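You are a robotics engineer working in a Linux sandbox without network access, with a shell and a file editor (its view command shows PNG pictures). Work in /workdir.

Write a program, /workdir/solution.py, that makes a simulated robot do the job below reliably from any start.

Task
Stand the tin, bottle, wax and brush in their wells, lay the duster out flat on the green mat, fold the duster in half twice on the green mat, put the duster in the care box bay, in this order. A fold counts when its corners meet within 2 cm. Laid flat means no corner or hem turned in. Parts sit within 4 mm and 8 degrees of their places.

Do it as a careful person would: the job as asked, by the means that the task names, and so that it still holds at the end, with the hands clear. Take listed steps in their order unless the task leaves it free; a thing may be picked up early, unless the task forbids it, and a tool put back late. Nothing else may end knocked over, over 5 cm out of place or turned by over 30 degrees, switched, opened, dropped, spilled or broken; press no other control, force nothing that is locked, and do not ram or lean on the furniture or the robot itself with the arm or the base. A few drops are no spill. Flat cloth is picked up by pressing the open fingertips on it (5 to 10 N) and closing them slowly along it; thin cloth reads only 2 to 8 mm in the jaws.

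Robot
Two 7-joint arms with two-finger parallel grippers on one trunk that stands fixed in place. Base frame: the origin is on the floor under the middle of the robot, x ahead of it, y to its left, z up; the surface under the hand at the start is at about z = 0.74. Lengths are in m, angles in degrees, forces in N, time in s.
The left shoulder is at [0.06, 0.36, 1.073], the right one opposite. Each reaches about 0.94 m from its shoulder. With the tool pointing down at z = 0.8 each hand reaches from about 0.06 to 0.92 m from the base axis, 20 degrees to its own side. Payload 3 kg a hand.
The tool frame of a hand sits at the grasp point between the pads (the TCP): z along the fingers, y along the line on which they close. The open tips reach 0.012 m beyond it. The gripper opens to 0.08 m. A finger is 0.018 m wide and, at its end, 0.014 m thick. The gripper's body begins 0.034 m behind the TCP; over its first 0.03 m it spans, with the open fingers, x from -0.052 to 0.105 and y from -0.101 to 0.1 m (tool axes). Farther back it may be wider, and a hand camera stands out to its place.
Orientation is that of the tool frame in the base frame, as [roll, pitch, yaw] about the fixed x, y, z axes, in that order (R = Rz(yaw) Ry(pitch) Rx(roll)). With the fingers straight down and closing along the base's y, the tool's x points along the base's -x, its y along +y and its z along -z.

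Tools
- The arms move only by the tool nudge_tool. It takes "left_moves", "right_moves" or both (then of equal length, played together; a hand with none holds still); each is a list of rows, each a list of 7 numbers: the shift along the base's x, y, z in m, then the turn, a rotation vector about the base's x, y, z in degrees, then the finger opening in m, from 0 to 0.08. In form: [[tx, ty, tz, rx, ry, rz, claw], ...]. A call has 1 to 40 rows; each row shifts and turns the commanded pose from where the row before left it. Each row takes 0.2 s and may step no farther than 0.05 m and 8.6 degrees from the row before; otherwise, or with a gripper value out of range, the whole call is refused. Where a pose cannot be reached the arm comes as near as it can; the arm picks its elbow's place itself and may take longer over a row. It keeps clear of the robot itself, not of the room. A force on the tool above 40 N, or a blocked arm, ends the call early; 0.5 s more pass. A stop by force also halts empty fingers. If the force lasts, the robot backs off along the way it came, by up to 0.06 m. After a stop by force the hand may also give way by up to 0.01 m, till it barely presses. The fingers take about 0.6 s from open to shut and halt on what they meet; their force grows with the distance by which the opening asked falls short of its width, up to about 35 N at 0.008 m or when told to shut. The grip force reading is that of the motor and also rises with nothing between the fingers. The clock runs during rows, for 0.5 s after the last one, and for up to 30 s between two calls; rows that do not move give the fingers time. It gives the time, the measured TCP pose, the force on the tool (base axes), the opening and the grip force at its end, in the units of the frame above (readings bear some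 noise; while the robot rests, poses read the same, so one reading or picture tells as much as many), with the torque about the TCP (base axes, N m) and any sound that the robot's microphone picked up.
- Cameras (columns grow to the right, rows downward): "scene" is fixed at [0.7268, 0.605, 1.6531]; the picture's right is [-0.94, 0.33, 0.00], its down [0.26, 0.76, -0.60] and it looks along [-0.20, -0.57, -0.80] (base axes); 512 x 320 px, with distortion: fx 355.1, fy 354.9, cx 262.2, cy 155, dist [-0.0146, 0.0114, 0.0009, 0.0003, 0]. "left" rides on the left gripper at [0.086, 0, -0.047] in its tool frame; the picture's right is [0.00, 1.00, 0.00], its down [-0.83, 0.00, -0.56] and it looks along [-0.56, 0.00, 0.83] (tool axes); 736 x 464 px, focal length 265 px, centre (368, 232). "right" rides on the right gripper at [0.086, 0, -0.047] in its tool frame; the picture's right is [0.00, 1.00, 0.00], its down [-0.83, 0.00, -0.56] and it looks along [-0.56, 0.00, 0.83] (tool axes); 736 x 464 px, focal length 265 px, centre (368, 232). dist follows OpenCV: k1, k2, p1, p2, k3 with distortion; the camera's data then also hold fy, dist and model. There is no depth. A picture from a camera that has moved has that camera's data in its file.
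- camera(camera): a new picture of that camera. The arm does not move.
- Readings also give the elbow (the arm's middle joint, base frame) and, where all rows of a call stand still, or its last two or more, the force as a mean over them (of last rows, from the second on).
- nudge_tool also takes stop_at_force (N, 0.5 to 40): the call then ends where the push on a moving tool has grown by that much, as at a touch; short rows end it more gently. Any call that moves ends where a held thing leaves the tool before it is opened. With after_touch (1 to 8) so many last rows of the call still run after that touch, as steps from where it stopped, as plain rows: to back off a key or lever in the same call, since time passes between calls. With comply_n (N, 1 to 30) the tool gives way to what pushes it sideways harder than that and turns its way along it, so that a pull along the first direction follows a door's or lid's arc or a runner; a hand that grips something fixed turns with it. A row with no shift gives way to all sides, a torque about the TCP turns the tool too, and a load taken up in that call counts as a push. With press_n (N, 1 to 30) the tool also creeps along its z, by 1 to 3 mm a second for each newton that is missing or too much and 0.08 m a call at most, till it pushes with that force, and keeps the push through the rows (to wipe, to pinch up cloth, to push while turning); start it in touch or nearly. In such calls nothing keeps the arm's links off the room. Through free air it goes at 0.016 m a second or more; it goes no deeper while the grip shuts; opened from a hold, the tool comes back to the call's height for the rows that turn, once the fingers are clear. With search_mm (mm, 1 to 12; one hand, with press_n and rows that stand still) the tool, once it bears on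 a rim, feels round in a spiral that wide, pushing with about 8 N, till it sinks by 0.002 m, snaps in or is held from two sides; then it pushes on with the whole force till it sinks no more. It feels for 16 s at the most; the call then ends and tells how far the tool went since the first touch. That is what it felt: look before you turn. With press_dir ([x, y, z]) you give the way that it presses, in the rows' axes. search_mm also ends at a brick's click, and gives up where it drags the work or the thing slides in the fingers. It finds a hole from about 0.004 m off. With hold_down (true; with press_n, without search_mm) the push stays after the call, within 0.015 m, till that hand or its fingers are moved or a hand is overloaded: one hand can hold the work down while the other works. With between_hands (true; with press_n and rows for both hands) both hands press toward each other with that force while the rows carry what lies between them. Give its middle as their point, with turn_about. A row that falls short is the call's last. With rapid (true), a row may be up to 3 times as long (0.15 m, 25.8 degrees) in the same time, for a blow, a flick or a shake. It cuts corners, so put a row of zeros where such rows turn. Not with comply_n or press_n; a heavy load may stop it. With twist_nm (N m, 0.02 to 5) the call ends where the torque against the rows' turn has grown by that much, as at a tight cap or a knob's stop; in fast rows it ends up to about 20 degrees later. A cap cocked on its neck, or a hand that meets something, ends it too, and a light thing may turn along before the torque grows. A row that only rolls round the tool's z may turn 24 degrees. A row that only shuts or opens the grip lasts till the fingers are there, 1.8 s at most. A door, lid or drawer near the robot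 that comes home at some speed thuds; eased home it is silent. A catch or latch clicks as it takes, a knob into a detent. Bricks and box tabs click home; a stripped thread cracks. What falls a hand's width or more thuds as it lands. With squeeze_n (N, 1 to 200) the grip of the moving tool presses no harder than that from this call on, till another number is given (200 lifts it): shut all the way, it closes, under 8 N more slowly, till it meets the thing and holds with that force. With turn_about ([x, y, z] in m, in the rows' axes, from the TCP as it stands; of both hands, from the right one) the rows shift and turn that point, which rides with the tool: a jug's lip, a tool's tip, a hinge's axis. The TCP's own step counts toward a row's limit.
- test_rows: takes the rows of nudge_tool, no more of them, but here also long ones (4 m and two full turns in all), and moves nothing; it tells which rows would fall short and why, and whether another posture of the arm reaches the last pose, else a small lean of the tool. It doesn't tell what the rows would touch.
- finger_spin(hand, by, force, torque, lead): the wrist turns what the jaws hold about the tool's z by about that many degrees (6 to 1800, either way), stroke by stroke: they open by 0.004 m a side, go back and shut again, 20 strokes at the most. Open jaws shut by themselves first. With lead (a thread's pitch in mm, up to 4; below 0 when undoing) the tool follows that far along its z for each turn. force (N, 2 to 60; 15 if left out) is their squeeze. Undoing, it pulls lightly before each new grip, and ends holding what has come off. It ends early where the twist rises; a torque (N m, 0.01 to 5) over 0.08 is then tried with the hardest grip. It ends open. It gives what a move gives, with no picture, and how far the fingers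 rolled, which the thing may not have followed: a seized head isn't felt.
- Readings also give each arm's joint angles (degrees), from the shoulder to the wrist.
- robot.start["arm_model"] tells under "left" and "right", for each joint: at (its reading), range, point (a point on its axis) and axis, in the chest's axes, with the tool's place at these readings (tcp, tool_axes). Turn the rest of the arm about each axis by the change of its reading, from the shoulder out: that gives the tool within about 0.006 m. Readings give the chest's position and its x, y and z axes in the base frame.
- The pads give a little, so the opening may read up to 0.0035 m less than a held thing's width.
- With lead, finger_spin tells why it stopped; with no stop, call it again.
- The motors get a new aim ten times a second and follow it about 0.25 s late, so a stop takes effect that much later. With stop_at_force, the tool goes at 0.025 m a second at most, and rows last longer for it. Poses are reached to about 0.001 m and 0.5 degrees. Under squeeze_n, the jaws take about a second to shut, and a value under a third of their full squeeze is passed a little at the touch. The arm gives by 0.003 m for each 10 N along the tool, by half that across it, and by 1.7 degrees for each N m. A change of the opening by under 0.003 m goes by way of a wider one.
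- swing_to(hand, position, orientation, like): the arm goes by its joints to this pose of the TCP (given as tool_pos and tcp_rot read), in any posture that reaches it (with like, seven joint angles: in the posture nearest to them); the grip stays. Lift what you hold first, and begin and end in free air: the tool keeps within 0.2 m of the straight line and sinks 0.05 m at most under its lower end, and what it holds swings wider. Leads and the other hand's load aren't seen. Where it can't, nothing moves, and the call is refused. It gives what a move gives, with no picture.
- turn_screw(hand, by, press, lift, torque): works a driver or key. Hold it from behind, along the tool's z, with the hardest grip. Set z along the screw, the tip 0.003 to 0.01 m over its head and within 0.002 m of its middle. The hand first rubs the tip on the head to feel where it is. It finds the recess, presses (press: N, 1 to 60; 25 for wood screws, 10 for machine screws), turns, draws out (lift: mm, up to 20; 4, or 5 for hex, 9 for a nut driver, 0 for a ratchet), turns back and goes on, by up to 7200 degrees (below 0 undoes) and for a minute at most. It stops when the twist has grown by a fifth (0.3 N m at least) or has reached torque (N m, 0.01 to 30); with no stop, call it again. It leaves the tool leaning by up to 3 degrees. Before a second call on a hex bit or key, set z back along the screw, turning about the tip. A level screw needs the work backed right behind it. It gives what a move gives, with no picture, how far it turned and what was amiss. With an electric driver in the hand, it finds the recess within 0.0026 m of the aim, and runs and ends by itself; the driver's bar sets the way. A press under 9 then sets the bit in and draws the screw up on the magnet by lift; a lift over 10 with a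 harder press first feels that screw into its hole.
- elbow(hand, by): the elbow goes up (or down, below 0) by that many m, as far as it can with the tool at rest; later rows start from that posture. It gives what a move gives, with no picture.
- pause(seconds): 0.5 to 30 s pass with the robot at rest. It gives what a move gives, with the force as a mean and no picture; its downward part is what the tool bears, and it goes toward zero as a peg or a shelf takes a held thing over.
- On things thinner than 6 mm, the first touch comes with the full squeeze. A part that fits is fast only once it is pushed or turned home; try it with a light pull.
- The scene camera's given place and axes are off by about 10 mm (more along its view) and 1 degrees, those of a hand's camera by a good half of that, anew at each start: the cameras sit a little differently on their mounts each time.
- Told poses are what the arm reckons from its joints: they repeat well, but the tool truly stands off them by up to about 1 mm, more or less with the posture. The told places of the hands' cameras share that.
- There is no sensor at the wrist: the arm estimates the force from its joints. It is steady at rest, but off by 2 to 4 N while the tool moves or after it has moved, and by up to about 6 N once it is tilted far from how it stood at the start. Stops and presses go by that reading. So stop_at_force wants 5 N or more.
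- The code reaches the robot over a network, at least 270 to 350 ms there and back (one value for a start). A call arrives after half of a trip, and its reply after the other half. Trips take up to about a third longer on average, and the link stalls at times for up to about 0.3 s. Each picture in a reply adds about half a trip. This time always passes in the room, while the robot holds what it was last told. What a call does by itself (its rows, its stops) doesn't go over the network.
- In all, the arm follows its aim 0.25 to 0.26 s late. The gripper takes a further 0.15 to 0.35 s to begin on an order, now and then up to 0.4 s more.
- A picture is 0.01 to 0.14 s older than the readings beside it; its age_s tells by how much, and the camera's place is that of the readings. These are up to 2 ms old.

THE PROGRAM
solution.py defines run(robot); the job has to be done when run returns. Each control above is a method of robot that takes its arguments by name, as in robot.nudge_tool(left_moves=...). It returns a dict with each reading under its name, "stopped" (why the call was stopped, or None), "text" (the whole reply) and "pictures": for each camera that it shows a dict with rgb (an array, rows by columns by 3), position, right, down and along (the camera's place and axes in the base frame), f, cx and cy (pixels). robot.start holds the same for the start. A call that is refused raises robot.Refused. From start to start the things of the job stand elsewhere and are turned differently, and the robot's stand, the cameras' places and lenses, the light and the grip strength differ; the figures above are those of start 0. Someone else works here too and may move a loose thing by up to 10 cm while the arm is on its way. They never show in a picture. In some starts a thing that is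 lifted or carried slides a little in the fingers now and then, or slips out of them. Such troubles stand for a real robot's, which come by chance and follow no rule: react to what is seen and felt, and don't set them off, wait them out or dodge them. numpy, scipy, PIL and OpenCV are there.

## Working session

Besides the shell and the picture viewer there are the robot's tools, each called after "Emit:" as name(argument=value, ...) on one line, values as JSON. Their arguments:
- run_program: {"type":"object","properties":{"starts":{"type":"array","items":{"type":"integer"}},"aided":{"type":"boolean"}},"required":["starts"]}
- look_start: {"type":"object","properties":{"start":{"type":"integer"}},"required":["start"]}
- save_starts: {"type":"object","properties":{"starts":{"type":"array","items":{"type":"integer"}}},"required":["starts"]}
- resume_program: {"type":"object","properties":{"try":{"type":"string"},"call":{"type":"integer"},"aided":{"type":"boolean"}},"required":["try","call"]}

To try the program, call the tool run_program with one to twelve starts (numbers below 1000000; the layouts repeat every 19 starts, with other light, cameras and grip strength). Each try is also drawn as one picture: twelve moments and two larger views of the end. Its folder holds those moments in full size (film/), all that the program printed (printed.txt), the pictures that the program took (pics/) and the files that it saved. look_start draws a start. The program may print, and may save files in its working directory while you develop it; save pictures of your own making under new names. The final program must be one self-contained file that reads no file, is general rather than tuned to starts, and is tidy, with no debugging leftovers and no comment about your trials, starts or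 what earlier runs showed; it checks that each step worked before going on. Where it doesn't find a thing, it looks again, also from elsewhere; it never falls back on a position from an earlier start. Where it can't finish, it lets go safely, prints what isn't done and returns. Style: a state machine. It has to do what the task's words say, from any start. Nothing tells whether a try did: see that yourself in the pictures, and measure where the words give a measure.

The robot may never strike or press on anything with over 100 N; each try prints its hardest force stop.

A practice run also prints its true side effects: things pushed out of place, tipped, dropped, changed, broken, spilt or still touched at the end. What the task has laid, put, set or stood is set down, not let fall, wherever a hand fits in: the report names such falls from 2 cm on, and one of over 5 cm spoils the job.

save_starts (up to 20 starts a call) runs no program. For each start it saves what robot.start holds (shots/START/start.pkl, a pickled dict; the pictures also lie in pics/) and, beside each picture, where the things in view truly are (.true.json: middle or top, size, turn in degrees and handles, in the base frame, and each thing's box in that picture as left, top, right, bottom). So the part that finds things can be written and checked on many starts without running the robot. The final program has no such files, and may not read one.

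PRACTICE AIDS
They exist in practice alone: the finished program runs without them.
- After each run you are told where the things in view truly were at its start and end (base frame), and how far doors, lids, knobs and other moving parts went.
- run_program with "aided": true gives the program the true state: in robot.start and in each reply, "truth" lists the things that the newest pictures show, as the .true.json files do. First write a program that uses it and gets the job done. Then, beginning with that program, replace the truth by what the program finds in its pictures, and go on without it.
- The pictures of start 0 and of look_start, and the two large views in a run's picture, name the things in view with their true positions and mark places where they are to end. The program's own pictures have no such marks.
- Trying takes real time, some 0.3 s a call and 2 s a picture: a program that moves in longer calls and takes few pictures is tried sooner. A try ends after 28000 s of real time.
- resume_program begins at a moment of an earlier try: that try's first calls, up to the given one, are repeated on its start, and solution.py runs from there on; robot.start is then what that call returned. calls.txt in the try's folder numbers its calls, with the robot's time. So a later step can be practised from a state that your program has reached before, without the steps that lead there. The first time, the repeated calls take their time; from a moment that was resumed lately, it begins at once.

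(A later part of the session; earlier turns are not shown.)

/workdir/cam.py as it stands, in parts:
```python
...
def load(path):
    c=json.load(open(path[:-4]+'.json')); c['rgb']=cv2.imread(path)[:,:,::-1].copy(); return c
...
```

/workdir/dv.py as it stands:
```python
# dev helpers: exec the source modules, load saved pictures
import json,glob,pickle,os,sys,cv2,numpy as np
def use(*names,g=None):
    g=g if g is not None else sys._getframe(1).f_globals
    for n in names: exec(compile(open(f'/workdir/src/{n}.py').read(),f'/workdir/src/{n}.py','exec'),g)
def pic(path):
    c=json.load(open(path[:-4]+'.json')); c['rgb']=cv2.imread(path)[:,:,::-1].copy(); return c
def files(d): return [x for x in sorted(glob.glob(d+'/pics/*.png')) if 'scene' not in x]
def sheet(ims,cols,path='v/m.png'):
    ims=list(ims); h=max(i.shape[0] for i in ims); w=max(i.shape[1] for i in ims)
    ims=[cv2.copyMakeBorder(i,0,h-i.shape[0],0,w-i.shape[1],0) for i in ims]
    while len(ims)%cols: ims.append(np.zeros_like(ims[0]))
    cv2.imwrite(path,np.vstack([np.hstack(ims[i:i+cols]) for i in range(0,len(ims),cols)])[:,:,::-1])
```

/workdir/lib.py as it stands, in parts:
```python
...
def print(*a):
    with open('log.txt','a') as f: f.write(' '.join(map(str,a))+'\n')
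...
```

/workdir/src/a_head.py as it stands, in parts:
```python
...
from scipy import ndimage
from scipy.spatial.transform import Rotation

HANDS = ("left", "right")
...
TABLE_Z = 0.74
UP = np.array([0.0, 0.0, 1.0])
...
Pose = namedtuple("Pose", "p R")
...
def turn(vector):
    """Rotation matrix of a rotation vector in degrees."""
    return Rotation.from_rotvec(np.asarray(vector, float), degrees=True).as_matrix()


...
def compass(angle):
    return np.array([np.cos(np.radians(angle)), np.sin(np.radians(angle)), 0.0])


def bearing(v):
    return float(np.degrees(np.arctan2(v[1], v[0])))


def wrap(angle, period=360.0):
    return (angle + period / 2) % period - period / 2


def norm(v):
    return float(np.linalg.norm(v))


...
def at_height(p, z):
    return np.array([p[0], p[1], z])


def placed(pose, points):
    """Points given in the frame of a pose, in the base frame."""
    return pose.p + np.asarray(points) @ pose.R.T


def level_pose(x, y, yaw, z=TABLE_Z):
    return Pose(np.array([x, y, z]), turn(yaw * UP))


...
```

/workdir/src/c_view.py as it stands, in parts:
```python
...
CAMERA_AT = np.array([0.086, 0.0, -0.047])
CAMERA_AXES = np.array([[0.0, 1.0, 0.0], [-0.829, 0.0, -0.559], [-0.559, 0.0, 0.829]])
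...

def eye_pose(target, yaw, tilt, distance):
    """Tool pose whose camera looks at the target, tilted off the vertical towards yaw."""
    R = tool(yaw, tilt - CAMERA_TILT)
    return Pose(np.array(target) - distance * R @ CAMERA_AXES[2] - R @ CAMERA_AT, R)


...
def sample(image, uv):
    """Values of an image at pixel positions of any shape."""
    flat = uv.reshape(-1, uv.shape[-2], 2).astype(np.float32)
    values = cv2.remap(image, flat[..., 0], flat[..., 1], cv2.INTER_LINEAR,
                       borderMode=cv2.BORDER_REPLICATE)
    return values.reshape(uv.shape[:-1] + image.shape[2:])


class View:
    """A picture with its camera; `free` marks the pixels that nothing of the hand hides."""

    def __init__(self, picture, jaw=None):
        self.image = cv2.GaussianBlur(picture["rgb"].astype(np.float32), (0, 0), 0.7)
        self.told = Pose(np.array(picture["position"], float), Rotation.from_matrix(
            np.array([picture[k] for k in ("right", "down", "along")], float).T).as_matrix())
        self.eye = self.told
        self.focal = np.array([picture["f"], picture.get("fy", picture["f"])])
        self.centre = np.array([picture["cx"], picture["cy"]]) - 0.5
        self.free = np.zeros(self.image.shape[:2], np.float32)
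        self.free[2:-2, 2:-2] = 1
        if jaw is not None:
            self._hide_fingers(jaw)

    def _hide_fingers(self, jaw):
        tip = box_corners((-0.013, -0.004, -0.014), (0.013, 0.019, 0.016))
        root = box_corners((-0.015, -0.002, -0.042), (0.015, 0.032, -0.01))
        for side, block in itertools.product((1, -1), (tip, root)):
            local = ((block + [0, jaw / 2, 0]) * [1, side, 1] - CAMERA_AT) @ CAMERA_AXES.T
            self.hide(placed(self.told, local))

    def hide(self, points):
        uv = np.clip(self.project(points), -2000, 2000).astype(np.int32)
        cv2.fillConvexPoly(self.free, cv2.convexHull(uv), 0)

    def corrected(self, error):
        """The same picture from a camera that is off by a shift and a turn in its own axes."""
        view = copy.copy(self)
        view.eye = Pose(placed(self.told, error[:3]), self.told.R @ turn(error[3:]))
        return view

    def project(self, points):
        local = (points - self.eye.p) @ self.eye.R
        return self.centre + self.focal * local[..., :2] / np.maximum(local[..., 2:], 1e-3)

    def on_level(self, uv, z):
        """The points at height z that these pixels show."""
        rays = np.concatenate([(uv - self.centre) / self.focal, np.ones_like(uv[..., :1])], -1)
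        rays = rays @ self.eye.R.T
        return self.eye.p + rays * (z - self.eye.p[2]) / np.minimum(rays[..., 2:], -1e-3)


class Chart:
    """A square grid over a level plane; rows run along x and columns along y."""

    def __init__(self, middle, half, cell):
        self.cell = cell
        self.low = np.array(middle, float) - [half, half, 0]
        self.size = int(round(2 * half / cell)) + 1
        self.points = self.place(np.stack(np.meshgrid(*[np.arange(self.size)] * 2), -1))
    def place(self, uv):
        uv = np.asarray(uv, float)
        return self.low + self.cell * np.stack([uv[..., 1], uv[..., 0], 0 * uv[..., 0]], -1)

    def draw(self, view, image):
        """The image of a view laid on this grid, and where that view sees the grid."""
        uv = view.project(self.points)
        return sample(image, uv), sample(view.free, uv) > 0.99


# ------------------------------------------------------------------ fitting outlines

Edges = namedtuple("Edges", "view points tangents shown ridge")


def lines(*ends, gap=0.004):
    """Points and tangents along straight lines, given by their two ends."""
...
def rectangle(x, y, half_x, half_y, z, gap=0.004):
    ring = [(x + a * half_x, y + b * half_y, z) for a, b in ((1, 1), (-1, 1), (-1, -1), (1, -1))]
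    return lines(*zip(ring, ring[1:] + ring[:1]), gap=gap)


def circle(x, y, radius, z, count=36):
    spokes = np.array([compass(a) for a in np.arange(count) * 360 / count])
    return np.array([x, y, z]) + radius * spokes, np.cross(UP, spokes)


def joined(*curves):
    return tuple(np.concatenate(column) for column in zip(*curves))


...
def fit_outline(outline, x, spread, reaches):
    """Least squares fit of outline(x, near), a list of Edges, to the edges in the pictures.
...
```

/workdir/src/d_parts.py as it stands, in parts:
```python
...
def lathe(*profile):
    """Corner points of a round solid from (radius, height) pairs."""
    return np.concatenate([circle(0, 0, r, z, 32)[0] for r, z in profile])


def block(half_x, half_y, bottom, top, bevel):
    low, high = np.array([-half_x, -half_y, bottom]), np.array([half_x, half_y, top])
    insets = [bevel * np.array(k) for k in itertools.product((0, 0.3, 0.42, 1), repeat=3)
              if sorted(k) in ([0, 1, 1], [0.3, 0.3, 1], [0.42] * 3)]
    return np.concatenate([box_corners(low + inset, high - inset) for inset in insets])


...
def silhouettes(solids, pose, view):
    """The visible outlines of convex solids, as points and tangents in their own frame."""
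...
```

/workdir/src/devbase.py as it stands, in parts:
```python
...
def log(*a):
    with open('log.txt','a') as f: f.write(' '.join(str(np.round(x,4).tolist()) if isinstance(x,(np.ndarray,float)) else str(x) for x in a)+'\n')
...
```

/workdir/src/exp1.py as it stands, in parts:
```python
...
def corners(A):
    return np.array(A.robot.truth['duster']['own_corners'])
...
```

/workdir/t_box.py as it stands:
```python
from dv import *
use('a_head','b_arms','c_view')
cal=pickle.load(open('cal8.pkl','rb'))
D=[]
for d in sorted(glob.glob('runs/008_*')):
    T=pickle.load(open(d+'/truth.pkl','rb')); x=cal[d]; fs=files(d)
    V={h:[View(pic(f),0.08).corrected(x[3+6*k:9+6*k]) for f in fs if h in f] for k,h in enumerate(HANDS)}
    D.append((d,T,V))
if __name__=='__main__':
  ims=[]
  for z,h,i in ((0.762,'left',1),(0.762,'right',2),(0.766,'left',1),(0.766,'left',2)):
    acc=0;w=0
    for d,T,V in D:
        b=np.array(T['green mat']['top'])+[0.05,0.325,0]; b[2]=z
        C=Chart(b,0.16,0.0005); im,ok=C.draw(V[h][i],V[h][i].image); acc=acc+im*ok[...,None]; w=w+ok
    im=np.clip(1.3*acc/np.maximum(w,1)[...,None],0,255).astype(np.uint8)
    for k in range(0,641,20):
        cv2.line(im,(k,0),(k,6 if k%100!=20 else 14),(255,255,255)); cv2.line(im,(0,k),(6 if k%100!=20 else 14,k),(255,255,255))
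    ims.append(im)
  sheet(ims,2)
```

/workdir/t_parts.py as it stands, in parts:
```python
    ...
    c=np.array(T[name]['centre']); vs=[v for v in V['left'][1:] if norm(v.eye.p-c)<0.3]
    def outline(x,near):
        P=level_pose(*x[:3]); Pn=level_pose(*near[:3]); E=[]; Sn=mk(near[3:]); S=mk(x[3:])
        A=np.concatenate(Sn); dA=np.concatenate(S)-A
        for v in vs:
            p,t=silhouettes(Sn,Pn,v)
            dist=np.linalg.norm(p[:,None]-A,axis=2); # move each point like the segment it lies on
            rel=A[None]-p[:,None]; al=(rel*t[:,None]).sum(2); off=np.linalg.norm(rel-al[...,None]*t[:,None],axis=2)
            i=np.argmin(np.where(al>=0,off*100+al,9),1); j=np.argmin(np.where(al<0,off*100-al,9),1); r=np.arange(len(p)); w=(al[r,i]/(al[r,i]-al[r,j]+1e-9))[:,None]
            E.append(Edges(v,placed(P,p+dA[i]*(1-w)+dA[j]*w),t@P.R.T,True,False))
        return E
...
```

View /workdir/v/m.png

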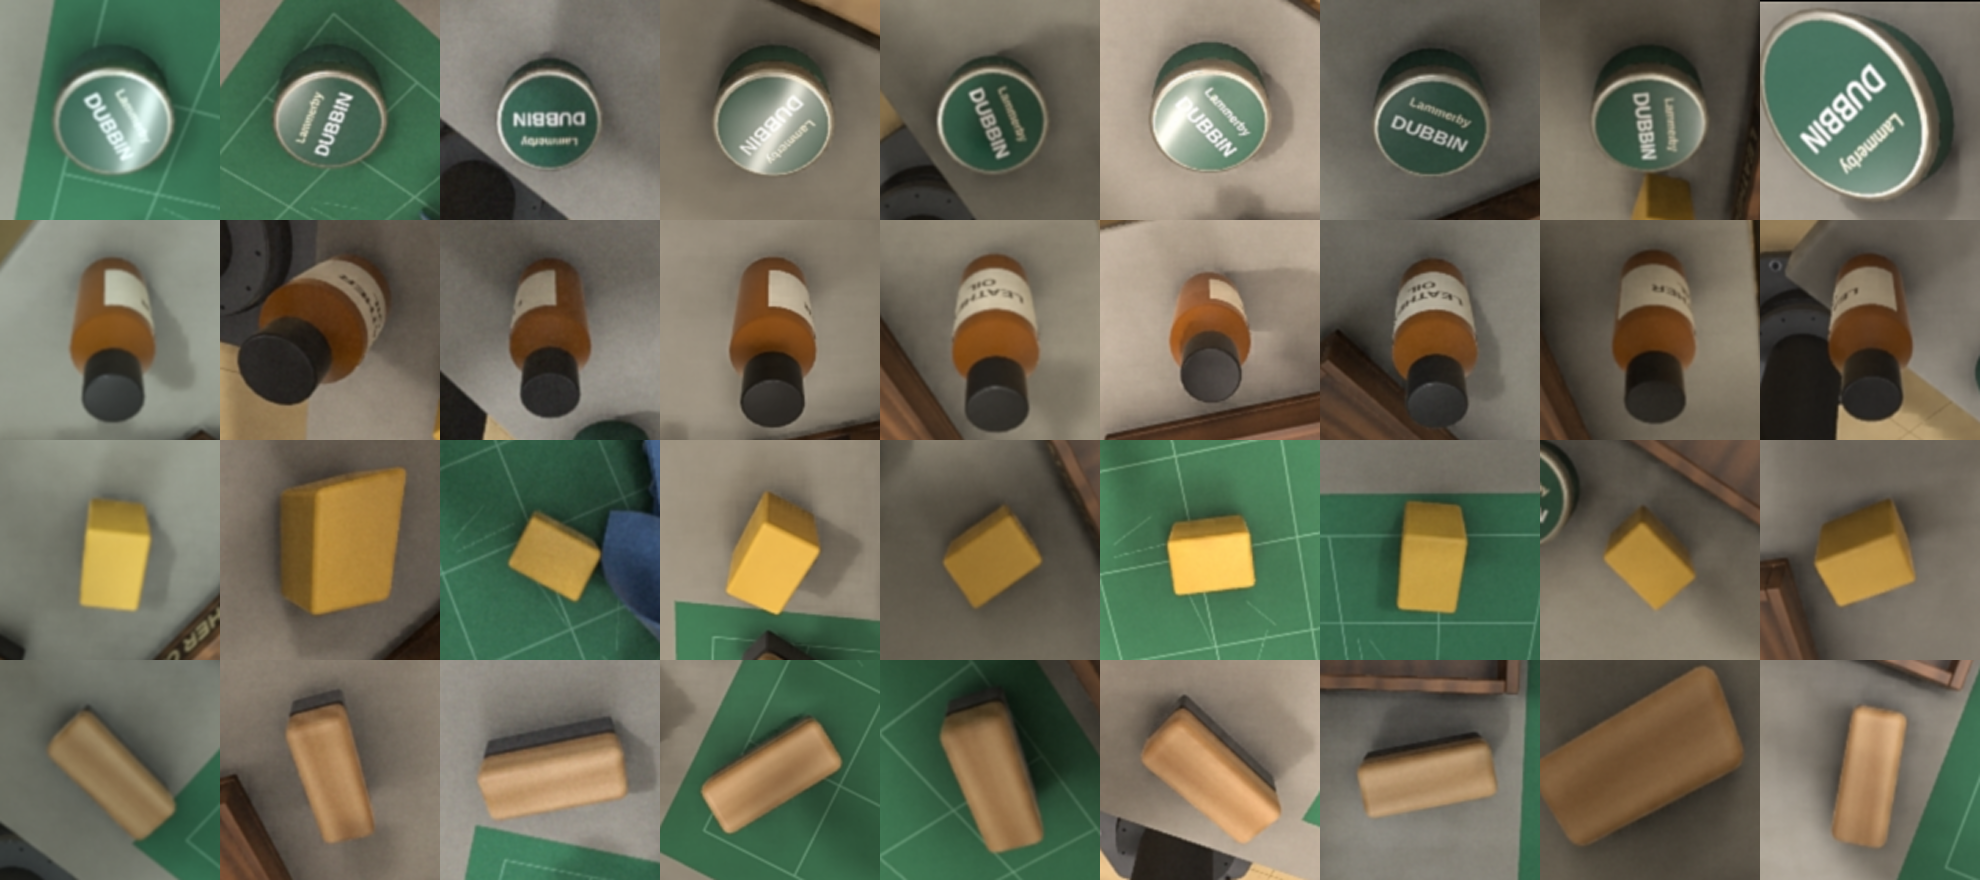

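```bash
cd /workdir; sed -i 's/    def outline(x,near):/    if not vs: continue\n    def outline(x,near):/; s/    if n<9:/    POSES[d,name]=x[:3]\n    if n<9:/' t_parts.py; echo "pickle.dump(POSES,open('poses8.pkl','wb'))" >> t_parts.py; python3 t_parts.py | tail -3
cat > t_col.py <<'E'
from t_box import *
use('d_parts')
PO=pickle.load(open('poses8.pkl','rb'))
def feat(im,white):
    c=np.log((im+4)/(white+4)); return np.stack([c[...,0]-c[...,1],c[...,1]-c[...,2],c[...,1]],-1)
S={}
def mask(v,P,grow=-1):
    m=np.zeros(v.free.shape,np.uint8); cv2.fillConvexPoly(m,cv2.convexHull(np.clip(v.project(P),-3000,3000).round().astype(np.int32)),1)
    k=np.ones((2*abs(grow)+1,)*2,np.uint8); return (cv2.erode(m,k) if grow<0 else cv2.dilate(m,k))>0
whites=[]
for d,T,V in D:
    mat=np.array(T['green mat']['top']); B=level_pose(mat[0]+0.05,mat[1]+0.325,0); M=level_pose(mat[0],mat[1],0)
    for h in HANDS:
      for i,v in enumerate(V[h]):
        ok=v.free>0; ms={}
        P={n:level_pose(*PO.get((d,n),(*T[n]['centre'][:2],T[n]['yaw']))) for n in ('dubbin tin','oil bottle','wax block','horsehair brush')}
        sol={'tintop':('dubbin tin',lathe((0.02,0.028))),'tinlid':('dubbin tin',lathe((0.023,0.018),(0.023,0.028))),'tin':('dubbin tin',lathe((0.024,0),(0.024,0.018))),
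         'cap':('oil bottle',lathe((0.009,0.064),(0.009,0.078))),'shoulder':('oil bottle',lathe((0.015,0.045),(0.015,0.052),(0.007,0.06))),'body':('oil bottle',lathe((0.015,0),(0.015,0.052))),
         'wax':('wax block',block(.012,.017,0,.034,.001)),'handle':('horsehair brush',block(.012,.029,.016,.034,.004)),'bristle':('horsehair brush',block(.011,.027,0,.016,.001))}
        for k,(n,c) in sol.items():
            if ((placed(P[n],c)-v.eye.p)@v.eye.R[:,2]).min()<0.03: continue
            ms[k]=mask(v,placed(P[n],c))&ok; ok=ok&~mask(v,placed(P[n],c),1)
        uv=np.stack(np.meshgrid(np.arange(736.),np.arange(464.)),-1); G=v.on_level(uv,0.74)-mat; Gb=v.on_level(uv,0.758)-B.p
        inbox=((abs(Gb[...,0])<0.16)&(abs(Gb[...,1])<0.135))
        ms['boxwood']=ok&(abs(Gb[...,0]+0.045)<0.095)&(abs(Gb[...,1])<0.115)
        ms['tan']=ok&(abs(Gb[...,0]-0.1)<0.03)&((abs(Gb[...,1]+0.058)<0.008)|(abs(Gb[...,1]-0.044)<0.007))
        onmat=ok&(abs(G[...,0])<0.19)&(abs(G[...,1])<0.19)&~inbox; blue=v.image[...,2]>v.image[...,1]*1.02
        k=np.ones((5,5),np.uint8); cl=cv2.morphologyEx((blue&onmat).astype(np.uint8),cv2.MORPH_CLOSE,np.ones((9,9),np.uint8))
        ms['cloth']=cv2.erode(cl,k)>0; ms['mat']=onmat&(cv2.dilate(cl,k)==0)
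        ms['table']=ok&~inbox&(G[...,0]>-0.225)&(G[...,0]<0.3)&(G[...,1]>0.205)&(G[...,1]<0.5)|ok&(G[...,0]>0.21)&(G[...,0]<0.3)&(abs(G[...,1])<0.18)
        ms['floor']=ok&(G[...,0]<-0.3); ms['other']=ok&(G[...,1]>0.57)&(G[...,1]<0.8)&(G[...,0]>-0.15)&(G[...,0]<0.3)
        if ms['table'].sum()<2000: continue
        white=np.median(v.image[ms['table']],0); whites.append((d[-2:],h,i,white))
        F=feat(v.image,white)
        for k,m in ms.items():
            f=F[m]
            if len(f): S.setdefault(k,[]).append(f[np.random.choice(len(f),min(len(f),400),replace=False)])
S={k:np.concatenate(v) for k,v in S.items()}
pickle.dump(S,open('col8.pkl','wb'))
for k,f in S.items(): print(f'{k:9s}',*[np.round(np.percentile(f[:,j],[3,20,50,80,97]),2).tolist() for j in range(3)])
for d,h,i,w in whites[:28]: print(d,h[0],i,np.round([np.log(w[0]/w[1]),np.log(w[1]/w[2])],2),int(w[1]),end=' | ')
E
python3 t_col.py
```

```text
  sd [0.97 0.67 0.33 0.14 0.2  0.24 0.67]
horsehair brush [ 0.31  0.41 -0.08  0.88 11.   27.76 16.01 11.94 29.21  4.19] 
  sd [0.8  1.02 0.47 0.15 0.55 0.54 0.89 0.22 0.51 0.31]
tintop    [-0.57, -0.48, -0.35, -0.17, -0.08] [-0.08, -0.01, 0.07, 0.11, 0.14] [-0.55, -0.36, -0.14, 0.15, 0.49]
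tinlid    [-0.36, -0.1, -0.02, 0.03, 0.06] [-0.08, -0.02, 0.04, 0.1, 0.18] [-0.87, -0.49, -0.1, 0.29, 0.59]
tin       [-0.54, -0.44, -0.36, -0.22, -0.02] [0.01, 0.08, 0.12, 0.15, 0.21] [-1.4, -1.15, -0.98, -0.79, -0.46]
cap       [-0.12, -0.03, -0.0, 0.07, 0.2] [-0.09, -0.07, -0.02, 0.1, 0.27] [-1.64, -1.29, -0.89, -0.63, -0.31]
shoulder  [0.13, 0.37, 0.43, 0.46, 0.48] [0.14, 0.5, 0.66, 0.82, 1.02] [-1.0, -0.8, -0.65, -0.5, -0.2]
body      [-0.04, 0.02, 0.13, 0.38, 0.45] [0.01, 0.05, 0.15, 0.53, 0.75] [-1.32, -0.95, -0.5, 0.05, 0.3]
wax       [-0.01, 0.12, 0.17, 0.21, 0.25] [0.32, 0.53, 0.65, 0.82, 0.93] [-0.75, -0.43, 0.06, 0.3, 0.51]
handle    [0.1, 0.15, 0.17, 0.2, 0.24] [0.16, 0.2, 0.24, 0.3, 0.36] [-0.72, -0.3, 0.05, 0.21, 0.38]
bristle   [-0.22, -0.04, -0.0, 0.04, 0.19] [-0.07, -0.03, 0.01, 0.07, 0.21] [-1.87, -1.53, -1.28, -0.96, -0.51]
boxwood   [0.16, 0.23, 0.27, 0.3, 0.39] [0.05, 0.13, 0.21, 0.27, 0.43] [-1.3, -0.61, -0.41, -0.27, -0.13]
tan       [0.2, 0.22, 0.23, 0.24, 0.25] [0.37, 0.39, 0.41, 0.42, 0.44] [-0.11, -0.0, 0.09, 0.19, 0.3]
cloth     [-0.42, -0.36, -0.32, -0.25, -0.16] [-0.43, -0.38, -0.35, -0.3, -0.22] [-1.17, -0.5, -0.17, 0.03, 0.25]
mat       [-0.66, -0.64, -0.63, -0.59, -0.51] [0.15, 0.18, 0.2, 0.21, 0.22] [-0.4, -0.17, -0.04, 0.1, 0.23]
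table     [-0.02, -0.01, -0.0, 0.01, 0.02] [-0.03, -0.01, -0.0, 0.01, 0.02] [-0.38, -0.12, -0.0, 0.1, 0.28]
floor     [-0.05, 0.01, 0.08, 0.12, 0.33] [-0.12, 0.01, 0.19, 0.27, 0.34] [-1.69, -1.4, -0.41, 0.17, 0.45]
other     [-0.04, -0.01, 0.14, 0.15, 0.16] [-0.06, -0.03, 0.22, 0.24, 0.26] [-0.17, 0.07, 0.24, 0.43, 0.66]
19 l 0 [-0.02  0.1 ] 136 | 19 l 1 [-0.03  0.09] 155 | 19 l 2 [-0.03  0.1 ] 120 | 19 l 3 [-0.03  0.1 ] 153 | 19 l 4 [-0.03  0.1 ] 142 | 19 l 5 [-0.03  0.09] 152 | 19 l 6 [-0.03  0.09] 137 | 19 r 0 [0.04 0.12] 132 | 19 r 1 [0.05 0.11] 174 | 19 r 2 [0.04 0.11] 149 | 20 l 0 [0.09 0.13] 117 | 20 l 1 [0.09 0.14] 131 | 20 l 2 [0.09 0.13] 110 | 20 l 3 [0.09 0.13] 106 | 20 l 4 [0.09 0.13] 110 | 20 l 5 [0.09 0.14] 94 | 20 l 6 [0.09 0.13] 97 | 20 r 0 [0.09 0.16] 111 | 20 r 1 [0.08 0.14] 128 | 20 r 2 [0.09 0.16] 118 | 21 l 0 [0.03 0.07] 131 | 21 l 1 [0.04 0.09] 130 | 21 l 2 [0.04 0.08] 111 | 21 l 3 [0.04 0.08] 113 | 21 l 4 [0.04 0.08] 109 | 21 l 5 [0.03 0.07] 141 | 21 l 6 [0.03 0.06] 138 | 21 r 0 [-0.02  0.04] 185 | 
```

```bash
cd /workdir; python3 - <<'E'
s=open('src/c_view.py').read()
s=s.replace('''def eye_pose(''','''# Mean and scatter of log(red / green), log(green / blue) and log(green), the table being zero.
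COLOURS = {
    "pale": ((0.0, 0.03, 0.1), (0.06, 0.06, 0.4)),
    "black": ((0.0, 0.0, -1.25), (0.09, 0.09, 0.38)),
    "mat": ((-0.61, 0.19, -0.1), (0.07, 0.04, 0.5)),
    "tin": ((-0.38, 0.08, -0.45), (0.11, 0.045, 0.55)),
    "amber": ((0.42, 0.66, -0.7), (0.055, 0.2, 0.4)),
    "wax": ((0.16, 0.72, -0.1), (0.045, 0.15, 0.5)),
    "beech": ((0.17, 0.25, -0.05), (0.035, 0.055, 0.4)),
    "walnut": ((0.28, 0.22, -0.5), (0.05, 0.1, 0.35)),
    "tan": ((0.23, 0.41, 0.05), (0.03, 0.04, 0.3)),
}


def eye_pose(''',1)
s=s.replace('''    def __init__(self, picture, jaw=None):
''','''    def __init__(self, picture, jaw=None, cast=None):
''')
s=s.replace('''            self._hide_fingers(jaw)

''','''            self._hide_fingers(jaw)
        self._balance(cast)

    def _balance(self, cast):
        """Take out the camera's colour cast and exposure, by the grey of the table."""
        red, green, blue = cv2.split(np.log(self.image + 4))
        self.colour = cv2.merge([red - green, green - blue, green])
        uv = np.stack(np.meshgrid(np.arange(0.0, red.shape[1], 4),
                                  np.arange(0.0, red.shape[0], 4)), -1)
        x, y, _ = self.on_level(uv, TABLE_Z).transpose(2, 0, 1)
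        on_bench = (abs(x - 0.7) < 0.35) & (abs(y) < 0.6) & (self.free[::4, ::4] > 0)
        seen = np.vstack([self.colour[::4, ::4][on_bench], [[0.04, 0.1, 4.9]] * 50])
        if cast is None:
            cast = seen[-1, :2]
            for window in (0.13, 0.08, 0.04):
                near = np.linalg.norm(seen[:, :2] - cast, axis=1) < window
                cast = np.median(np.vstack([seen[near, :2], cast]), 0)
        plain = np.minimum(*[np.linalg.norm(seen[:, :2] - cast - COLOURS[name][0][:2], axis=1)
                             for name in ("pale", "mat")]) < 0.08
        plain[-50:] = True
        self.cast = cast
        self.colour -= np.float32([*cast, np.median(seen[plain, 2])])
        self._likeness = {}

    def likeness(self, name):
        """How much each pixel looks like one of COLOURS, from 0 to 1."""
        if name not in self._likeness:
            mean, scatter = np.float32(COLOURS[name])
            distance = cv2.transform(((self.colour - mean) / scatter) ** 2, np.ones((1, 3)))
            self._likeness[name] = 1 / (1 + (distance / 6) ** 2)
        return self._likeness[name]

    def blueness(self):
        """Above zero on the duster, below on the mat, the table and the box."""
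        return -self.colour[..., 1] - 0.1 + np.minimum(0, -self.colour[..., 0] - 0.05)

''',1)
s=s.replace('''        return sample(image, uv), sample(view.free, uv) > 0.99
''','''        return sample(image, uv), sample(view.free, uv) > 0.99

    def merge(self, views, image_of):
        """The mean over the views that see each cell."""
        drawn = [self.draw(view, image_of(view)) for view in views]
        count = sum(seen for _, seen in drawn)
        return (sum(image * seen for image, seen in drawn) / np.maximum(count, 1)).astype(np.float32)
''')
s=s.replace("uv = view.project(self.points)\n        return sample","uv = np.clip(view.project(self.points), -10, 2000)\n        return sample")
open('src/c_view.py','w').write(s)
E
cat > src/d_bench.py <<'E'


# ------------------------------------------------------------------ the mat and the box

MAT_HALF = 0.195
MAT_RULING = np.arange(-0.175, 0.18, 0.05)
MAT_GRID = lines(*[((g, -0.175, 0), (g, 0.175, 0)) for g in MAT_RULING],
                 *[((-0.175, g, 0), (0.175, g, 0)) for g in MAT_RULING], gap=0.0125)
MAT_BORDER = rectangle(0, 0, MAT_HALF, MAT_HALF, 0, gap=0.0125)

# The box's own x points from the bay to the wells; heights count from the table.
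BOX_HALF, BOX_WALL = np.array([0.143, 0.12]), 0.006
FLOOR_Z, INSERT_Z, RIM_Z = 0.006, 0.018, 0.026
INSERT_X, WELL_X = 0.062, 0.0995
WELL_Y = {"tin": 0.0805, "bottle": 0.0175, "wax": -0.033, "brush": -0.0835}
BAY_MIDDLE = np.array([-0.0375, 0.0, FLOOR_Z])
WELL_RIMS = {"tin": circle(WELL_X, WELL_Y["tin"], 0.025, INSERT_Z, 72),
             "bottle": circle(WELL_X, WELL_Y["bottle"], 0.016, INSERT_Z, 48),
             "wax": rectangle(WELL_X, WELL_Y["wax"], 0.018, 0.013, INSERT_Z, 0.002),
             "brush": rectangle(WELL_X, WELL_Y["brush"], 0.03, 0.013, INSERT_Z, 0.002)}
BOX_EDGES = joined(*WELL_RIMS.values(), rectangle(0, 0, *BOX_HALF, RIM_Z, gap=0.008),
                   lines(((INSERT_X, -0.105, INSERT_Z), (INSERT_X, 0.105, INSERT_Z))))
BENCH_MIDDLE = np.array([0.65, 0.0, TABLE_Z])
MOUNT_SPREAD = [0.004, 0.004, 0.008, 0.6, 0.6, 0.6]


def edges_of(view, pose, curve, ridge=False):
    return Edges(view, placed(pose, curve[0]), curve[1] @ pose.R.T, True, ridge)


def nudged(pose, change, pivot=(0, 0, 0)):
    """A pose shifted and turned about a point of its own, both in the base's axes."""
    R = turn(change[3:]) @ pose.R
    return Pose(placed(pose, pivot) + change[:3] - R @ pivot, R)


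def match_plan(chart, layers, plan, turns):
    """Best level pose of a plan, a function from own x and y to weights for each layer."""
    reach = int(0.29 / chart.cell)
    offsets = np.mgrid[-reach:reach + 1, -reach:reach + 1].transpose(1, 2, 0) * chart.cell
    image = cv2.copyMakeBorder(cv2.merge(layers), *[reach] * 4, cv2.BORDER_CONSTANT)
    best = (0.0, None)
    for yaw in turns:
        x, y = (offsets @ turn(yaw * UP)[:2, :2]).transpose(2, 0, 1)
        template = cv2.merge([np.float32(weights) for weights in plan(x, y)])
        _, score, _, at = cv2.minMaxLoc(cv2.matchTemplate(image, template, cv2.TM_CCORR))
        score /= np.maximum(template, 0).sum()
        if score > best[0]:
            best = (score, level_pose(*chart.place(at)[:2], yaw))
    return best


def find_mat(views):
    chart = Chart(BENCH_MIDDLE, 0.66, 0.006)

    def plan(x, y):
        edge = np.maximum(abs(x), abs(y))
        return [np.where(edge < MAT_HALF, 1, -1) * (edge < MAT_HALF + 0.03)]

    green = chart.merge(views, lambda v: np.maximum(v.likeness("mat"), v.blueness() > 0))
    return match_plan(chart, [green], plan, range(-45, 45, 3))


def find_box(views):
    chart = Chart(BENCH_MIDDLE + INSERT_Z * UP, 0.66, 0.006)

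    def plan(x, y):
        edge = np.maximum(abs(x) - BOX_HALF[0], abs(y) - BOX_HALF[1])
        insert = (x > INSERT_X) & (edge < -BOX_WALL)
        around = (edge > 0) & (edge < 0.03)
        return [((edge < 0) & ~insert) - 1.0 * around, 2.0 * insert - ((edge < 0.03) & ~insert)]

    layers = [chart.merge(views, lambda v: v.likeness(name)) for name in ("walnut", "tan")]
    return match_plan(chart, layers, plan, range(-180, 180, 4))


def calibrate(views, mat, box):
    """Fit the places of the mat, the box and each hand's camera on its mount, all together."""

    def outline(x, _):
        mat, box, edges = level_pose(*x[:3]), level_pose(*x[3:6]), []
        for hand, error in zip(HANDS, x[6:].reshape(2, 6)):
            for view in views[hand]:
                view = view.corrected(error)
                edges += [edges_of(view, mat, MAT_GRID, ridge=True),
                          edges_of(view, mat, MAT_BORDER), edges_of(view, box, BOX_EDGES)]
        return edges

    first = [v for pose in (mat, box) for v in (*pose.p[:2], bearing(pose.R[:, 0]))] + [0] * 12
    x, share = fit_outline(outline, first, [0.01, 0.01, 2] * 2 + MOUNT_SPREAD * 2,
                           (14, 10, 6, 3, 2, 2))
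    return level_pose(*x[:3]), level_pose(*x[3:6]), dict(zip(HANDS, x[6:].reshape(2, 6))), share


def fit_box(views, box, spread, reaches):
    def outline(x, _):
        return [edges_of(view, nudged(box, x), BOX_EDGES) for view in views]

    x, share = fit_outline(outline, np.zeros(6), spread, reaches)
    return nudged(box, x), share
E
python3 - <<'E'
s=open('/workdir/src/d_parts.py').read()
s+='''

Layer = namedtuple("Layer", "corners top side")


class Part:
    """A part as a stack of convex layers with their colours; its origin is under its foot."""

    def __init__(self, name, key, layers, rests, is_round):
        self.name, self.key, self.is_round = name, key, is_round
        self.solids = [layer.corners for layer in layers]
        self.corners = np.concatenate(self.solids)
        self.size = np.ptp(self.corners, axis=0)
        self.middle = self.size[2] / 2 * UP
        self.rests = [np.eye(3)] + [turn(r) for r in rests]
        self.paints = sorted({paint for layer in layers for paint in layer[1:]})
        self._cover(layers)

    def _cover(self, layers):
        """Spread points with their normals and paints over the outside."""
        random, skin = np.random.default_rng(0), []
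        hulls = [ConvexHull(solid) for solid in self.solids]
        for layer, hull in zip(layers, hulls):
            faces = layer.corners[hull.simplices]
            areas = np.linalg.norm(np.cross(*np.diff(faces, axis=1).transpose(1, 0, 2)), axis=1)
            count = int(200 * hull.area / sum(h.area for h in hulls))
            picks = np.searchsorted(np.cumsum(areas) / areas.sum(), (np.arange(count) + 0.5) / count)
            points = (faces[picks] * random.dirichlet(np.ones(3), count)[..., None]).sum(1)
            normals = hull.equations[picks, :3]
            paints = np.where(normals[:, 2] > 0.9, *[self.paints.index(p) for p in layer[1:]])
            probes = points + 0.002 * normals
            out = np.all([(probes @ h.equations[:, :3].T + h.equations[:, 3]).max(1) > 0
                          for h in hulls], 0)
            skin.append((points[out], normals[out], paints[out]))
        self.points, self.normals, self.paint = joined(*skin)

    def resting(self, xy, yaw, rest, level):
        """The pose in which the part's middle is over xy and it lies on the given level."""
        R = turn(yaw * UP) @ rest
        return Pose(at_height(np.r_[xy[:2], 0] - R @ self.middle,
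                              level - (self.corners @ R[2]).min()), R)

    def match(self, views, p, R):
        """How well the colours in the views agree with each of many poses, from 0 to 1."""
        points = p[:, None] + self.points @ R.transpose(0, 2, 1)
        normals = self.normals @ R.transpose(0, 2, 1)
        spokes = np.array([compass(a)[:2] for a in range(0, 360, 30)])
        total, count = 0, 0.02
        for view in views:
            rays = view.eye.p - points
            distance = np.linalg.norm(rays, axis=2)
            uv = np.clip(view.project(points), -10, 2000)
            facing = np.maximum((rays * normals).sum(2) / distance, 0)
            weight = facing * sample(view.free, uv) / facing.sum(1, keepdims=True)
            paints = cv2.merge([np.maximum.reduce([view.likeness(name) for name in paint.split()])
                                for paint in self.paints] * 2)
            alike = sample(paints, uv)[:, np.arange(len(self.paint)), self.paint]
            rim = np.take_along_axis(uv, np.argmax(uv @ spokes.T, 1)[..., None], 1)
            halo = rim + spokes * (2 + 0.004 * view.focal[0] / distance.mean(1))[:, None, None]
            spill = sample(view.likeness(self.key), halo).mean(1)
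            total = total + (weight * (alike - 0.7 * spill[:, None])).sum(1)
            count = count + weight.sum(1)
        return total / np.maximum(count, 0.5)

    def fit(self, views, pose, motions, reaches):
        """Fit the outline to the edges, moving it by the motions: rows of a shift and a turn."""

        def outline(x, near):
            return [edges_of(view, nudged(pose, x @ motions, self.middle),
                             silhouettes(self.solids, nudged(pose, near @ motions, self.middle), view))
                    for view in views]

        x, share = fit_outline(outline, np.zeros(len(motions)), np.ones(len(motions)), reaches)
        pose = nudged(pose, x @ motions, self.middle)
        return pose, share * float(self.match(views, pose.p[None], pose.R[None])[0])


PARTS = {part.name: part for part in (
    Part("tin", "tin", [Layer(lathe((0.024, 0), (0.024, 0.018)), "tin", "tin"),
                        Layer(lathe((0.0235, 0.018), (0.0235, 0.027), (0.0225, 0.028)),
                              "tin", "pale black")], [(90, 0, 0), (180, 0, 0)], True),
    Part("bottle", "amber", [Layer(lathe((0.014, 0), (0.015, 0.001), (0.015, 0.052), (0.007, 0.06)),
                                   "amber", "amber pale"),
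                             Layer(lathe((0.009, 0.0635), (0.009, 0.078)), "black", "black")],
         [(90, 0, 0)], True),
    Part("wax", "wax", [Layer(block(0.017, 0.012, 0, 0.034, 0.0015), "wax", "wax")],
         [(90, 0, 0)], False),
    Part("brush", "beech", [Layer(block(0.028, 0.011, 0, 0.016, 0.0005), "black", "black"),
                            Layer(block(0.029, 0.012, 0.016, 0.034, 0.004), "beech", "beech")],
         [(90, 0, 0)], False))}
SLIDING = np.diag([0.004, 0.004, 0.0005, 0.3, 0.3, 6])


def ground_level(box, p):
    """Height of what a part would stand on at this place."""
    x, y, _ = (at_height(p, TABLE_Z) - box.p) @ box.R
    if abs(x) > BOX_HALF[0] or abs(y) > BOX_HALF[1]:
        return TABLE_Z
    return TABLE_Z + (INSERT_Z if x > INSERT_X else FLOOR_Z)


def likely_places(part, views, middle, half):
    """The spots that most look like a small patch of the part's key colour."""
    height = 0.045 if part.name == "bottle" else 0.028
    chart = Chart(at_height(middle, TABLE_Z + height), half, 0.003)
    colour = chart.merge(views, lambda v: v.likeness(part.key))
    patch = cv2.GaussianBlur(colour, (0, 0), 3) - cv2.GaussianBlur(colour, (0, 0), 9)
    rows, columns = np.nonzero((patch == ndimage.maximum_filter(patch, 13)) & (patch > 0.02))
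    return [chart.place((columns[k], rows[k])) for k in np.argsort(-patch[rows, columns])[:6]]


def search_round(part, views, spot, rest, level):
    """The best match of colours near a spot, by ever narrower random tries."""
    random = np.random.default_rng(1)
    base = part.resting((0, 0), 0, rest, level)
    best = np.array([[spot[0], spot[1], 0.0]])
    for scatter in ((0.012, 0.012, 180), (0.005, 0.005, 20), (0.002, 0.002, 7)):
        tries = np.vstack([best, best[random.integers(len(best), size=120)]
                           + random.normal(size=(120, 3)) * scatter])
        spins = Rotation.from_rotvec(tries[:, 2:] * UP, degrees=True).as_matrix()
        scores = part.match(views, tries * [1, 1, 0] + spins @ base.p, spins @ rest)
        best = tries[np.argsort(-scores)[:5]]
    return scores.max(), part.resting(best[0], best[0, 2], rest, level)


def find_part(part, views, box, middle, half):
    """Pose of a part that rests within a square, and how sure that is, from 0 to 1."""
    spots, found = likely_places(part, views, middle, half), [(None, 0.0)]
    for rest in part.rests:
        guesses = [search_round(part, views, s, rest, ground_level(box, s)) for s in spots]
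        for _, pose in sorted(guesses, key=lambda g: -g[0])[:2]:
            found.append(part.fit(views, pose, SLIDING, (6, 4, 2)))
        if max(sure for _, sure in found) > 0.55:
            break
    return max(found, key=lambda f: f[1])
'''
open('/workdir/src/d_parts.py','w').write(s)
s=open('/workdir/src/a_head.py').read()
s=s.replace("from scipy.spatial.transform","from scipy.spatial import ConvexHull\nfrom scipy.spatial.transform")
open('/workdir/src/a_head.py','w').write(s)
E
cat > t_det.py <<'E'
from dv import *
import time
use('a_head','b_arms','c_view','d_bench','d_parts')
TN={'tin':'dubbin tin','bottle':'oil bottle','wax':'wax block','brush':'horsehair brush'}
def err(part,pose,t):
    if pose is None: return None
    c=placed(pose,part.middle); return np.round((c-t['centre'])*1e3,1).tolist()+([] if part.is_round else [round(wrap(bearing(pose.R[:,0])-t['yaw']-90,180),1)])+([] if pose.R[2,2]>0.9 else ['LYING'])
for d in sorted(glob.glob('runs/008_*')):
    t0=time.time(); T=pickle.load(open(d+'/truth.pkl','rb')); m=np.array(T['green mat']['top']); fs=files(d)
    V={h:[View(pic(f),0.08) for f in fs if h in f] for h in HANDS}
    s0,m0=find_mat([V['left'][0],V['right'][0],View(pic(d+'/pics/000_scene.png'))])
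    S={h:V[h][:3] for h in HANDS}; al=S['left']+S['right']
    s1,mat=find_mat(al); s2,box=find_box(al); b0=box
    mat,box,E,q=calibrate(S,mat,box)
    print(d[-2:],'mat0',round(s0,2),np.round((m0.p-m)*1e3)[:2],'mat',round(s1,2),np.round((mat.p-m)*1e3,1)[:2],'box',round(s2,2),np.round((b0.p-m-[.05,.325,0])*1e3)[:2],np.round((box.p-m-[.05,.325,0])*1e3,1)[:2],round(bearing(box.R[:,0]),2),round(q,2),'t',round(time.time()-t0,1))
    V={h:[v.corrected(E[h]) for v in V[h]] for h in HANDS}; out=''
    for n,part in PARTS.items():
        pose,sure=find_part(part,V['left'][1:3]+V['right'][2:3],box,(mat.p+box.p)/2,0.48); out+=f'  {n} {sure:.2f} {err(part,pose,T[TN[n]])}'
        c=np.array(T[TN[n]]['centre']); v=min(V['left'][3:],key=lambda v:norm(placed(v.eye,-CAMERA_AXES@CAMERA_AT)[:2]-c[:2]))
        if norm(v.eye.p-c)<0.25:
            pose,sure=find_part(part,[v],box,c,0.15); out+=f' / {sure:.2f} {err(part,pose,T[TN[n]])}'
    print(out.replace(', ',','),'t',round(time.time()-t0,1))
E
python3 t_det.py
```

```text
19 mat0 0.84 [-16.   2.] mat 0.88 [-0.7  0.3] box 0.64 [-0.  1.] [ 0.5 -0.3] -0.26 0.86 t 1.0
  tin 0.39 [-0.3,1.0,0.2] / 0.09 [-26.3,-3.0,10.0,'LYING']  bottle 0.20 [393.0,-52.3,-6.0,'LYING'] / 0.22 [61.5,-13.7,-24.0,'LYING']  wax 0.70 [0.6,0.6,0.0,-1.8] / 0.85 [0.5,0.0,-0.1,-0.5]  brush 0.70 [0.3,0.3,0.0,-0.4] / 0.76 [1.3,-0.0,0.0,-0.2] t 3.2
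20 mat0 0.9 [-8. -2.] mat 0.87 [-1.1 -1. ] box 0.62 [-4. -3.] [-1.1 -0.6] 0.04 0.84 t 1.0
  tin 0.37 [-2.4,-0.1,-0.1] / 0.44 [-1.6,0.3,0.1]  bottle 0.14 [25.7,-7.4,-24.0,'LYING'] / 0.25 [-14.5,8.8,-0.0]  wax 0.66 [-1.9,0.1,-0.2,1.0] / 0.81 [-1.7,0.6,-0.1,-0.2]  brush 0.64 [-1.9,0.6,-0.1,1.6] / 0.77 [-1.0,0.7,-0.0,-0.1] t 2.9
21 mat0 0.91 [-12.   2.] mat 0.9 [-0.1  0.7] box 0.63 [-2.  1.] [1.6 0.8] -0.05 0.81 t 0.9
  tin 0.45 [0.0,1.6,-0.0] / 0.49 [-2.6,2.2,0.0]  bottle 0.16 [-56.7,-599.3,-0.0] / 0.23 [2.7,14.1,-0.0]  wax 0.48 [-0.2,1.9,0.0,-2.0] / 0.88 [-1.0,0.4,0.0,0.3]  brush 0.55 [-1.4,1.2,-0.3,0.1] / 0.81 [-2.4,1.2,-0.1,0.3] t 3.1
22 mat0 0.88 [-2. -4.] mat 0.91 [-0.1 -0.5] box 0.62 [2. 1.] [ 1.1 -1.1] -0.13 0.88 t 0.9
  tin 0.60 [0.8,0.6,0.1] / 0.10 [-22.0,25.3,10.0,'LYING']  bottle 0.17 [-23.0,-497.8,-0.0] / 0.32 [54.2,22.0,-23.9,'LYING']  wax 0.51 [0.1,0.1,-0.0,1.2] / 0.81 [0.1,-0.3,-0.0,2.1]  brush 0.52 [0.3,0.4,-0.1,-0.3] / 0.66 [0.9,0.6,-0.0,-0.3] t 2.8
23 mat0 0.89 [  0. -16.] mat 0.89 [-1.  -0.2] box 0.65 [4. 1.] [ 1.  -0.2] -0.23 0.87 t 0.9
  tin 0.48 [-0.5,1.0,-0.0] / 0.46 [-0.4,-0.0,-0.1]  bottle 0.17 [244.5,-270.5,-6.0,'LYING'] / 0.69 [1.1,0.4,0.1]  wax 0.74 [-0.2,0.6,-0.1,0.4] / 0.81 [-0.1,-0.1,-0.1,0.1]  brush 0.65 [-0.3,0.3,-0.1,-0.6] / 0.35 [5.5,-2.1,0.0,-5.6] t 2.7
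24 mat0 0.88 [2. 4.] mat 0.91 [ 0.4 -0.6] box 0.62 [-0.  3.] [-1.1 -1.3] 0.38 0.88 t 0.8
  tin 0.53 [-1.8,-1.3,0.1] / 0.44 [-1.0,-0.4,0.0]  bottle 0.25 [24.3,-15.5,-0.0] / 0.17 [25.0,-3.8,-24.0,'LYING']  wax 0.36 [-0.2,-1.0,-0.1,0.2] / 0.73 [-0.4,-0.7,-0.1,-0.8]  brush 0.72 [0.0,-1.1,-0.1,0.8] / 0.80 [0.3,-0.7,-0.1,0.4] t 2.8
25 mat0 0.87 [ -4. -14.] mat 0.9 [-1.2 -0.5] box 0.59 [6. 3.] [ 1.5 -1.4] -0.42 0.87 t 0.8
  tin 0.54 [0.9,0.7,0.2] / 0.58 [1.0,-0.8,-0.0]  bottle 0.23 [288.6,-173.9,-6.1,'LYING'] / 0.33 [75.2,-23.7,-18.0,'LYING']  wax 0.67 [-0.5,0.9,0.0,1.7] / 0.89 [1.5,-0.9,-0.1,0.3]  brush 0.68 [0.1,0.5,0.3,-1.0] / 0.71 [0.3,2.1,-0.1,-0.7] t 2.7
26 mat0 0.89 [2. 2.] mat 0.93 [-0.6 -0.3] box 0.63 [-0.  1.] [-0.6  0.4] 0.15 0.85 t 0.8
  tin 0.53 [-3.1,1.4,0.0] / 0.49 [-1.4,0.9,0.0]  bottle 0.16 [23.0,-23.4,-24.0,'LYING'] / 0.14 [-16.5,-4.0,-0.0]  wax 0.70 [-2.0,1.0,-0.1,0.9] / 0.25 [-7.6,-2.6,-5.0,89.8,'LYING']  brush 0.67 [-3.5,2.0,-0.1,-0.3] / 0.74 [-1.0,0.6,0.0,-1.0] t 2.7
28 mat0 0.92 [ 2. -8.] mat 0.9 [-0.1  0.4] box 0.64 [-6. -3.] [-0.3 -0.8] 0.04 0.82 t 0.8
  tin 0.41 [-0.3,-0.3,0.1] / 0.44 [-0.7,-0.5,-0.0]  bottle 0.15 [-2.1,-651.0,-0.0] / 0.24 [8.4,12.9,-0.0]  wax 0.61 [0.0,-1.1,0.0,-3.1] / 0.68 [-0.4,-1.8,-0.0,-3.2]  brush 0.70 [-0.0,0.4,0.2,1.4] / 0.83 [0.1,0.2,-0.1,-0.1] t 2.7
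29 mat0 0.84 [-18.  -8.] mat 0.88 [-2.  -2.1] box 0.58 [ 4. -3.] [-0.1 -2.2] -0.18 0.8 t 0.9
  tin 0.48 [-1.9,1.1,-0.1] / 0.48 [-0.7,0.5,0.0]  bottle 0.21 [398.8,91.2,-6.0,'LYING'] / 0.16 [-5.9,14.1,0.0]  wax 0.71 [-1.9,-0.3,-0.1,2.4] / 0.82 [-0.7,0.1,0.0,-0.6]  brush 0.62 [-1.6,-1.2,-0.1,-0.6] t 2.9
32 mat0 0.9 [12. -0.] mat 0.89 [ 1.5 -0.3] box 0.6 [-2. -1.] [ 0.5 -1.4] 0.3 0.82 t 0.9
  tin 0.51 [0.4,-1.7,0.0] / 0.55 [-0.3,-0.8,0.0]  bottle 0.12 [407.9,34.0,-6.0,'LYING'] / 0.64 [-0.0,0.4,-0.0]  wax 0.50 [0.9,-1.0,-0.1,0.1] / 0.68 [1.1,-0.5,-0.0,3.8]  brush 0.45 [1.9,-0.5,-0.1,0.7] / 0.66 [1.9,-1.6,-0.1,1.1] t 3.2
33 mat0 0.84 [-6. 16.] mat 0.86 [-0.9 -1. ] box 0.57 [10.  3.] [-0.1 -0.7] -0.19 0.86 t 0.9
  tin 0.56 [-1.4,-0.5,0.1] / 0.40 [-0.8,-0.7,0.0]  bottle 0.16 [213.6,281.6,-6.0,'LYING'] / 0.26 [-88.5,90.1,-18.0,'LYING']  wax 0.64 [-0.5,-0.3,-0.1,2.0] / 0.85 [-0.4,-0.5,-0.0,1.6]  brush 0.67 [-0.7,-0.2,-0.0,-0.9] / 0.72 [-0.6,-0.4,0.0,-0.4] t 2.7
```

```bash
cd /workdir; sed -i 's/"amber", "amber pale")/"amber", "amber")/' src/d_parts.py; cat > t_dbg.py <<'E'
from dv import *
use('a_head','b_arms','c_view','d_bench','d_parts')
ims=[]
for s,i,key in ((19,3,'tin'),(22,3,'tin'),(26,5,'wax'),(23,6,'beech')):
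    v=View(pic([f for f in files(f'runs/008_start{s}') if 'left' in f][i]),0.08)
    im=(v.image*(0.5+0.5*v.free[...,None])).astype(np.uint8); L=(v.likeness(key)*255).astype(np.uint8)
    ims+=[cv2.resize(x,None,fx=.66,fy=.66) for x in (im,cv2.merge([L]*3))]
sheet(ims,4)
E
python3 t_dbg.py; python3 t_det.py | grep -o "bottle.*wax"
```

```text
bottle 0.45 [0.5,1.1,0.0] / 0.51 [0.1,0.4,-0.1]  wax
bottle 0.38 [-2.9,0.7,-0.1] / 0.56 [-1.6,0.7,0.0]  wax
bottle 0.46 [-0.7,5.5,-0.1] / 0.58 [-2.5,2.5,0.1]  wax
bottle 0.45 [1.5,0.3,-0.0] / 0.50 [1.4,0.1,-0.1]  wax
bottle 0.37 [0.1,1.3,-0.1] / 0.45 [1.2,0.4,0.0]  wax
bottle 0.33 [-2.5,-1.7,0.0] / 0.43 [-0.4,-0.0,-0.1]  wax
bottle 0.42 [2.1,0.4,-0.0] / 0.44 [1.4,-0.3,-0.1]  wax
bottle 0.58 [-2.5,2.9,-0.1] / 0.43 [-0.7,0.9,0.1]  wax
bottle 0.61 [-0.0,-0.7,-0.0] / 0.38 [0.8,0.8,0.0]  wax
bottle 0.47 [-2.4,0.3,-0.0] / 0.47 [-1.5,-1.1,0.1]  wax
bottle 0.52 [0.6,-1.6,-0.2] / 0.45 [0.0,0.3,-0.1]  wax
bottle 0.32 [-0.7,-0.2,-0.0] / 0.14 [-8.6,-1.1,-0.0]  wax
```

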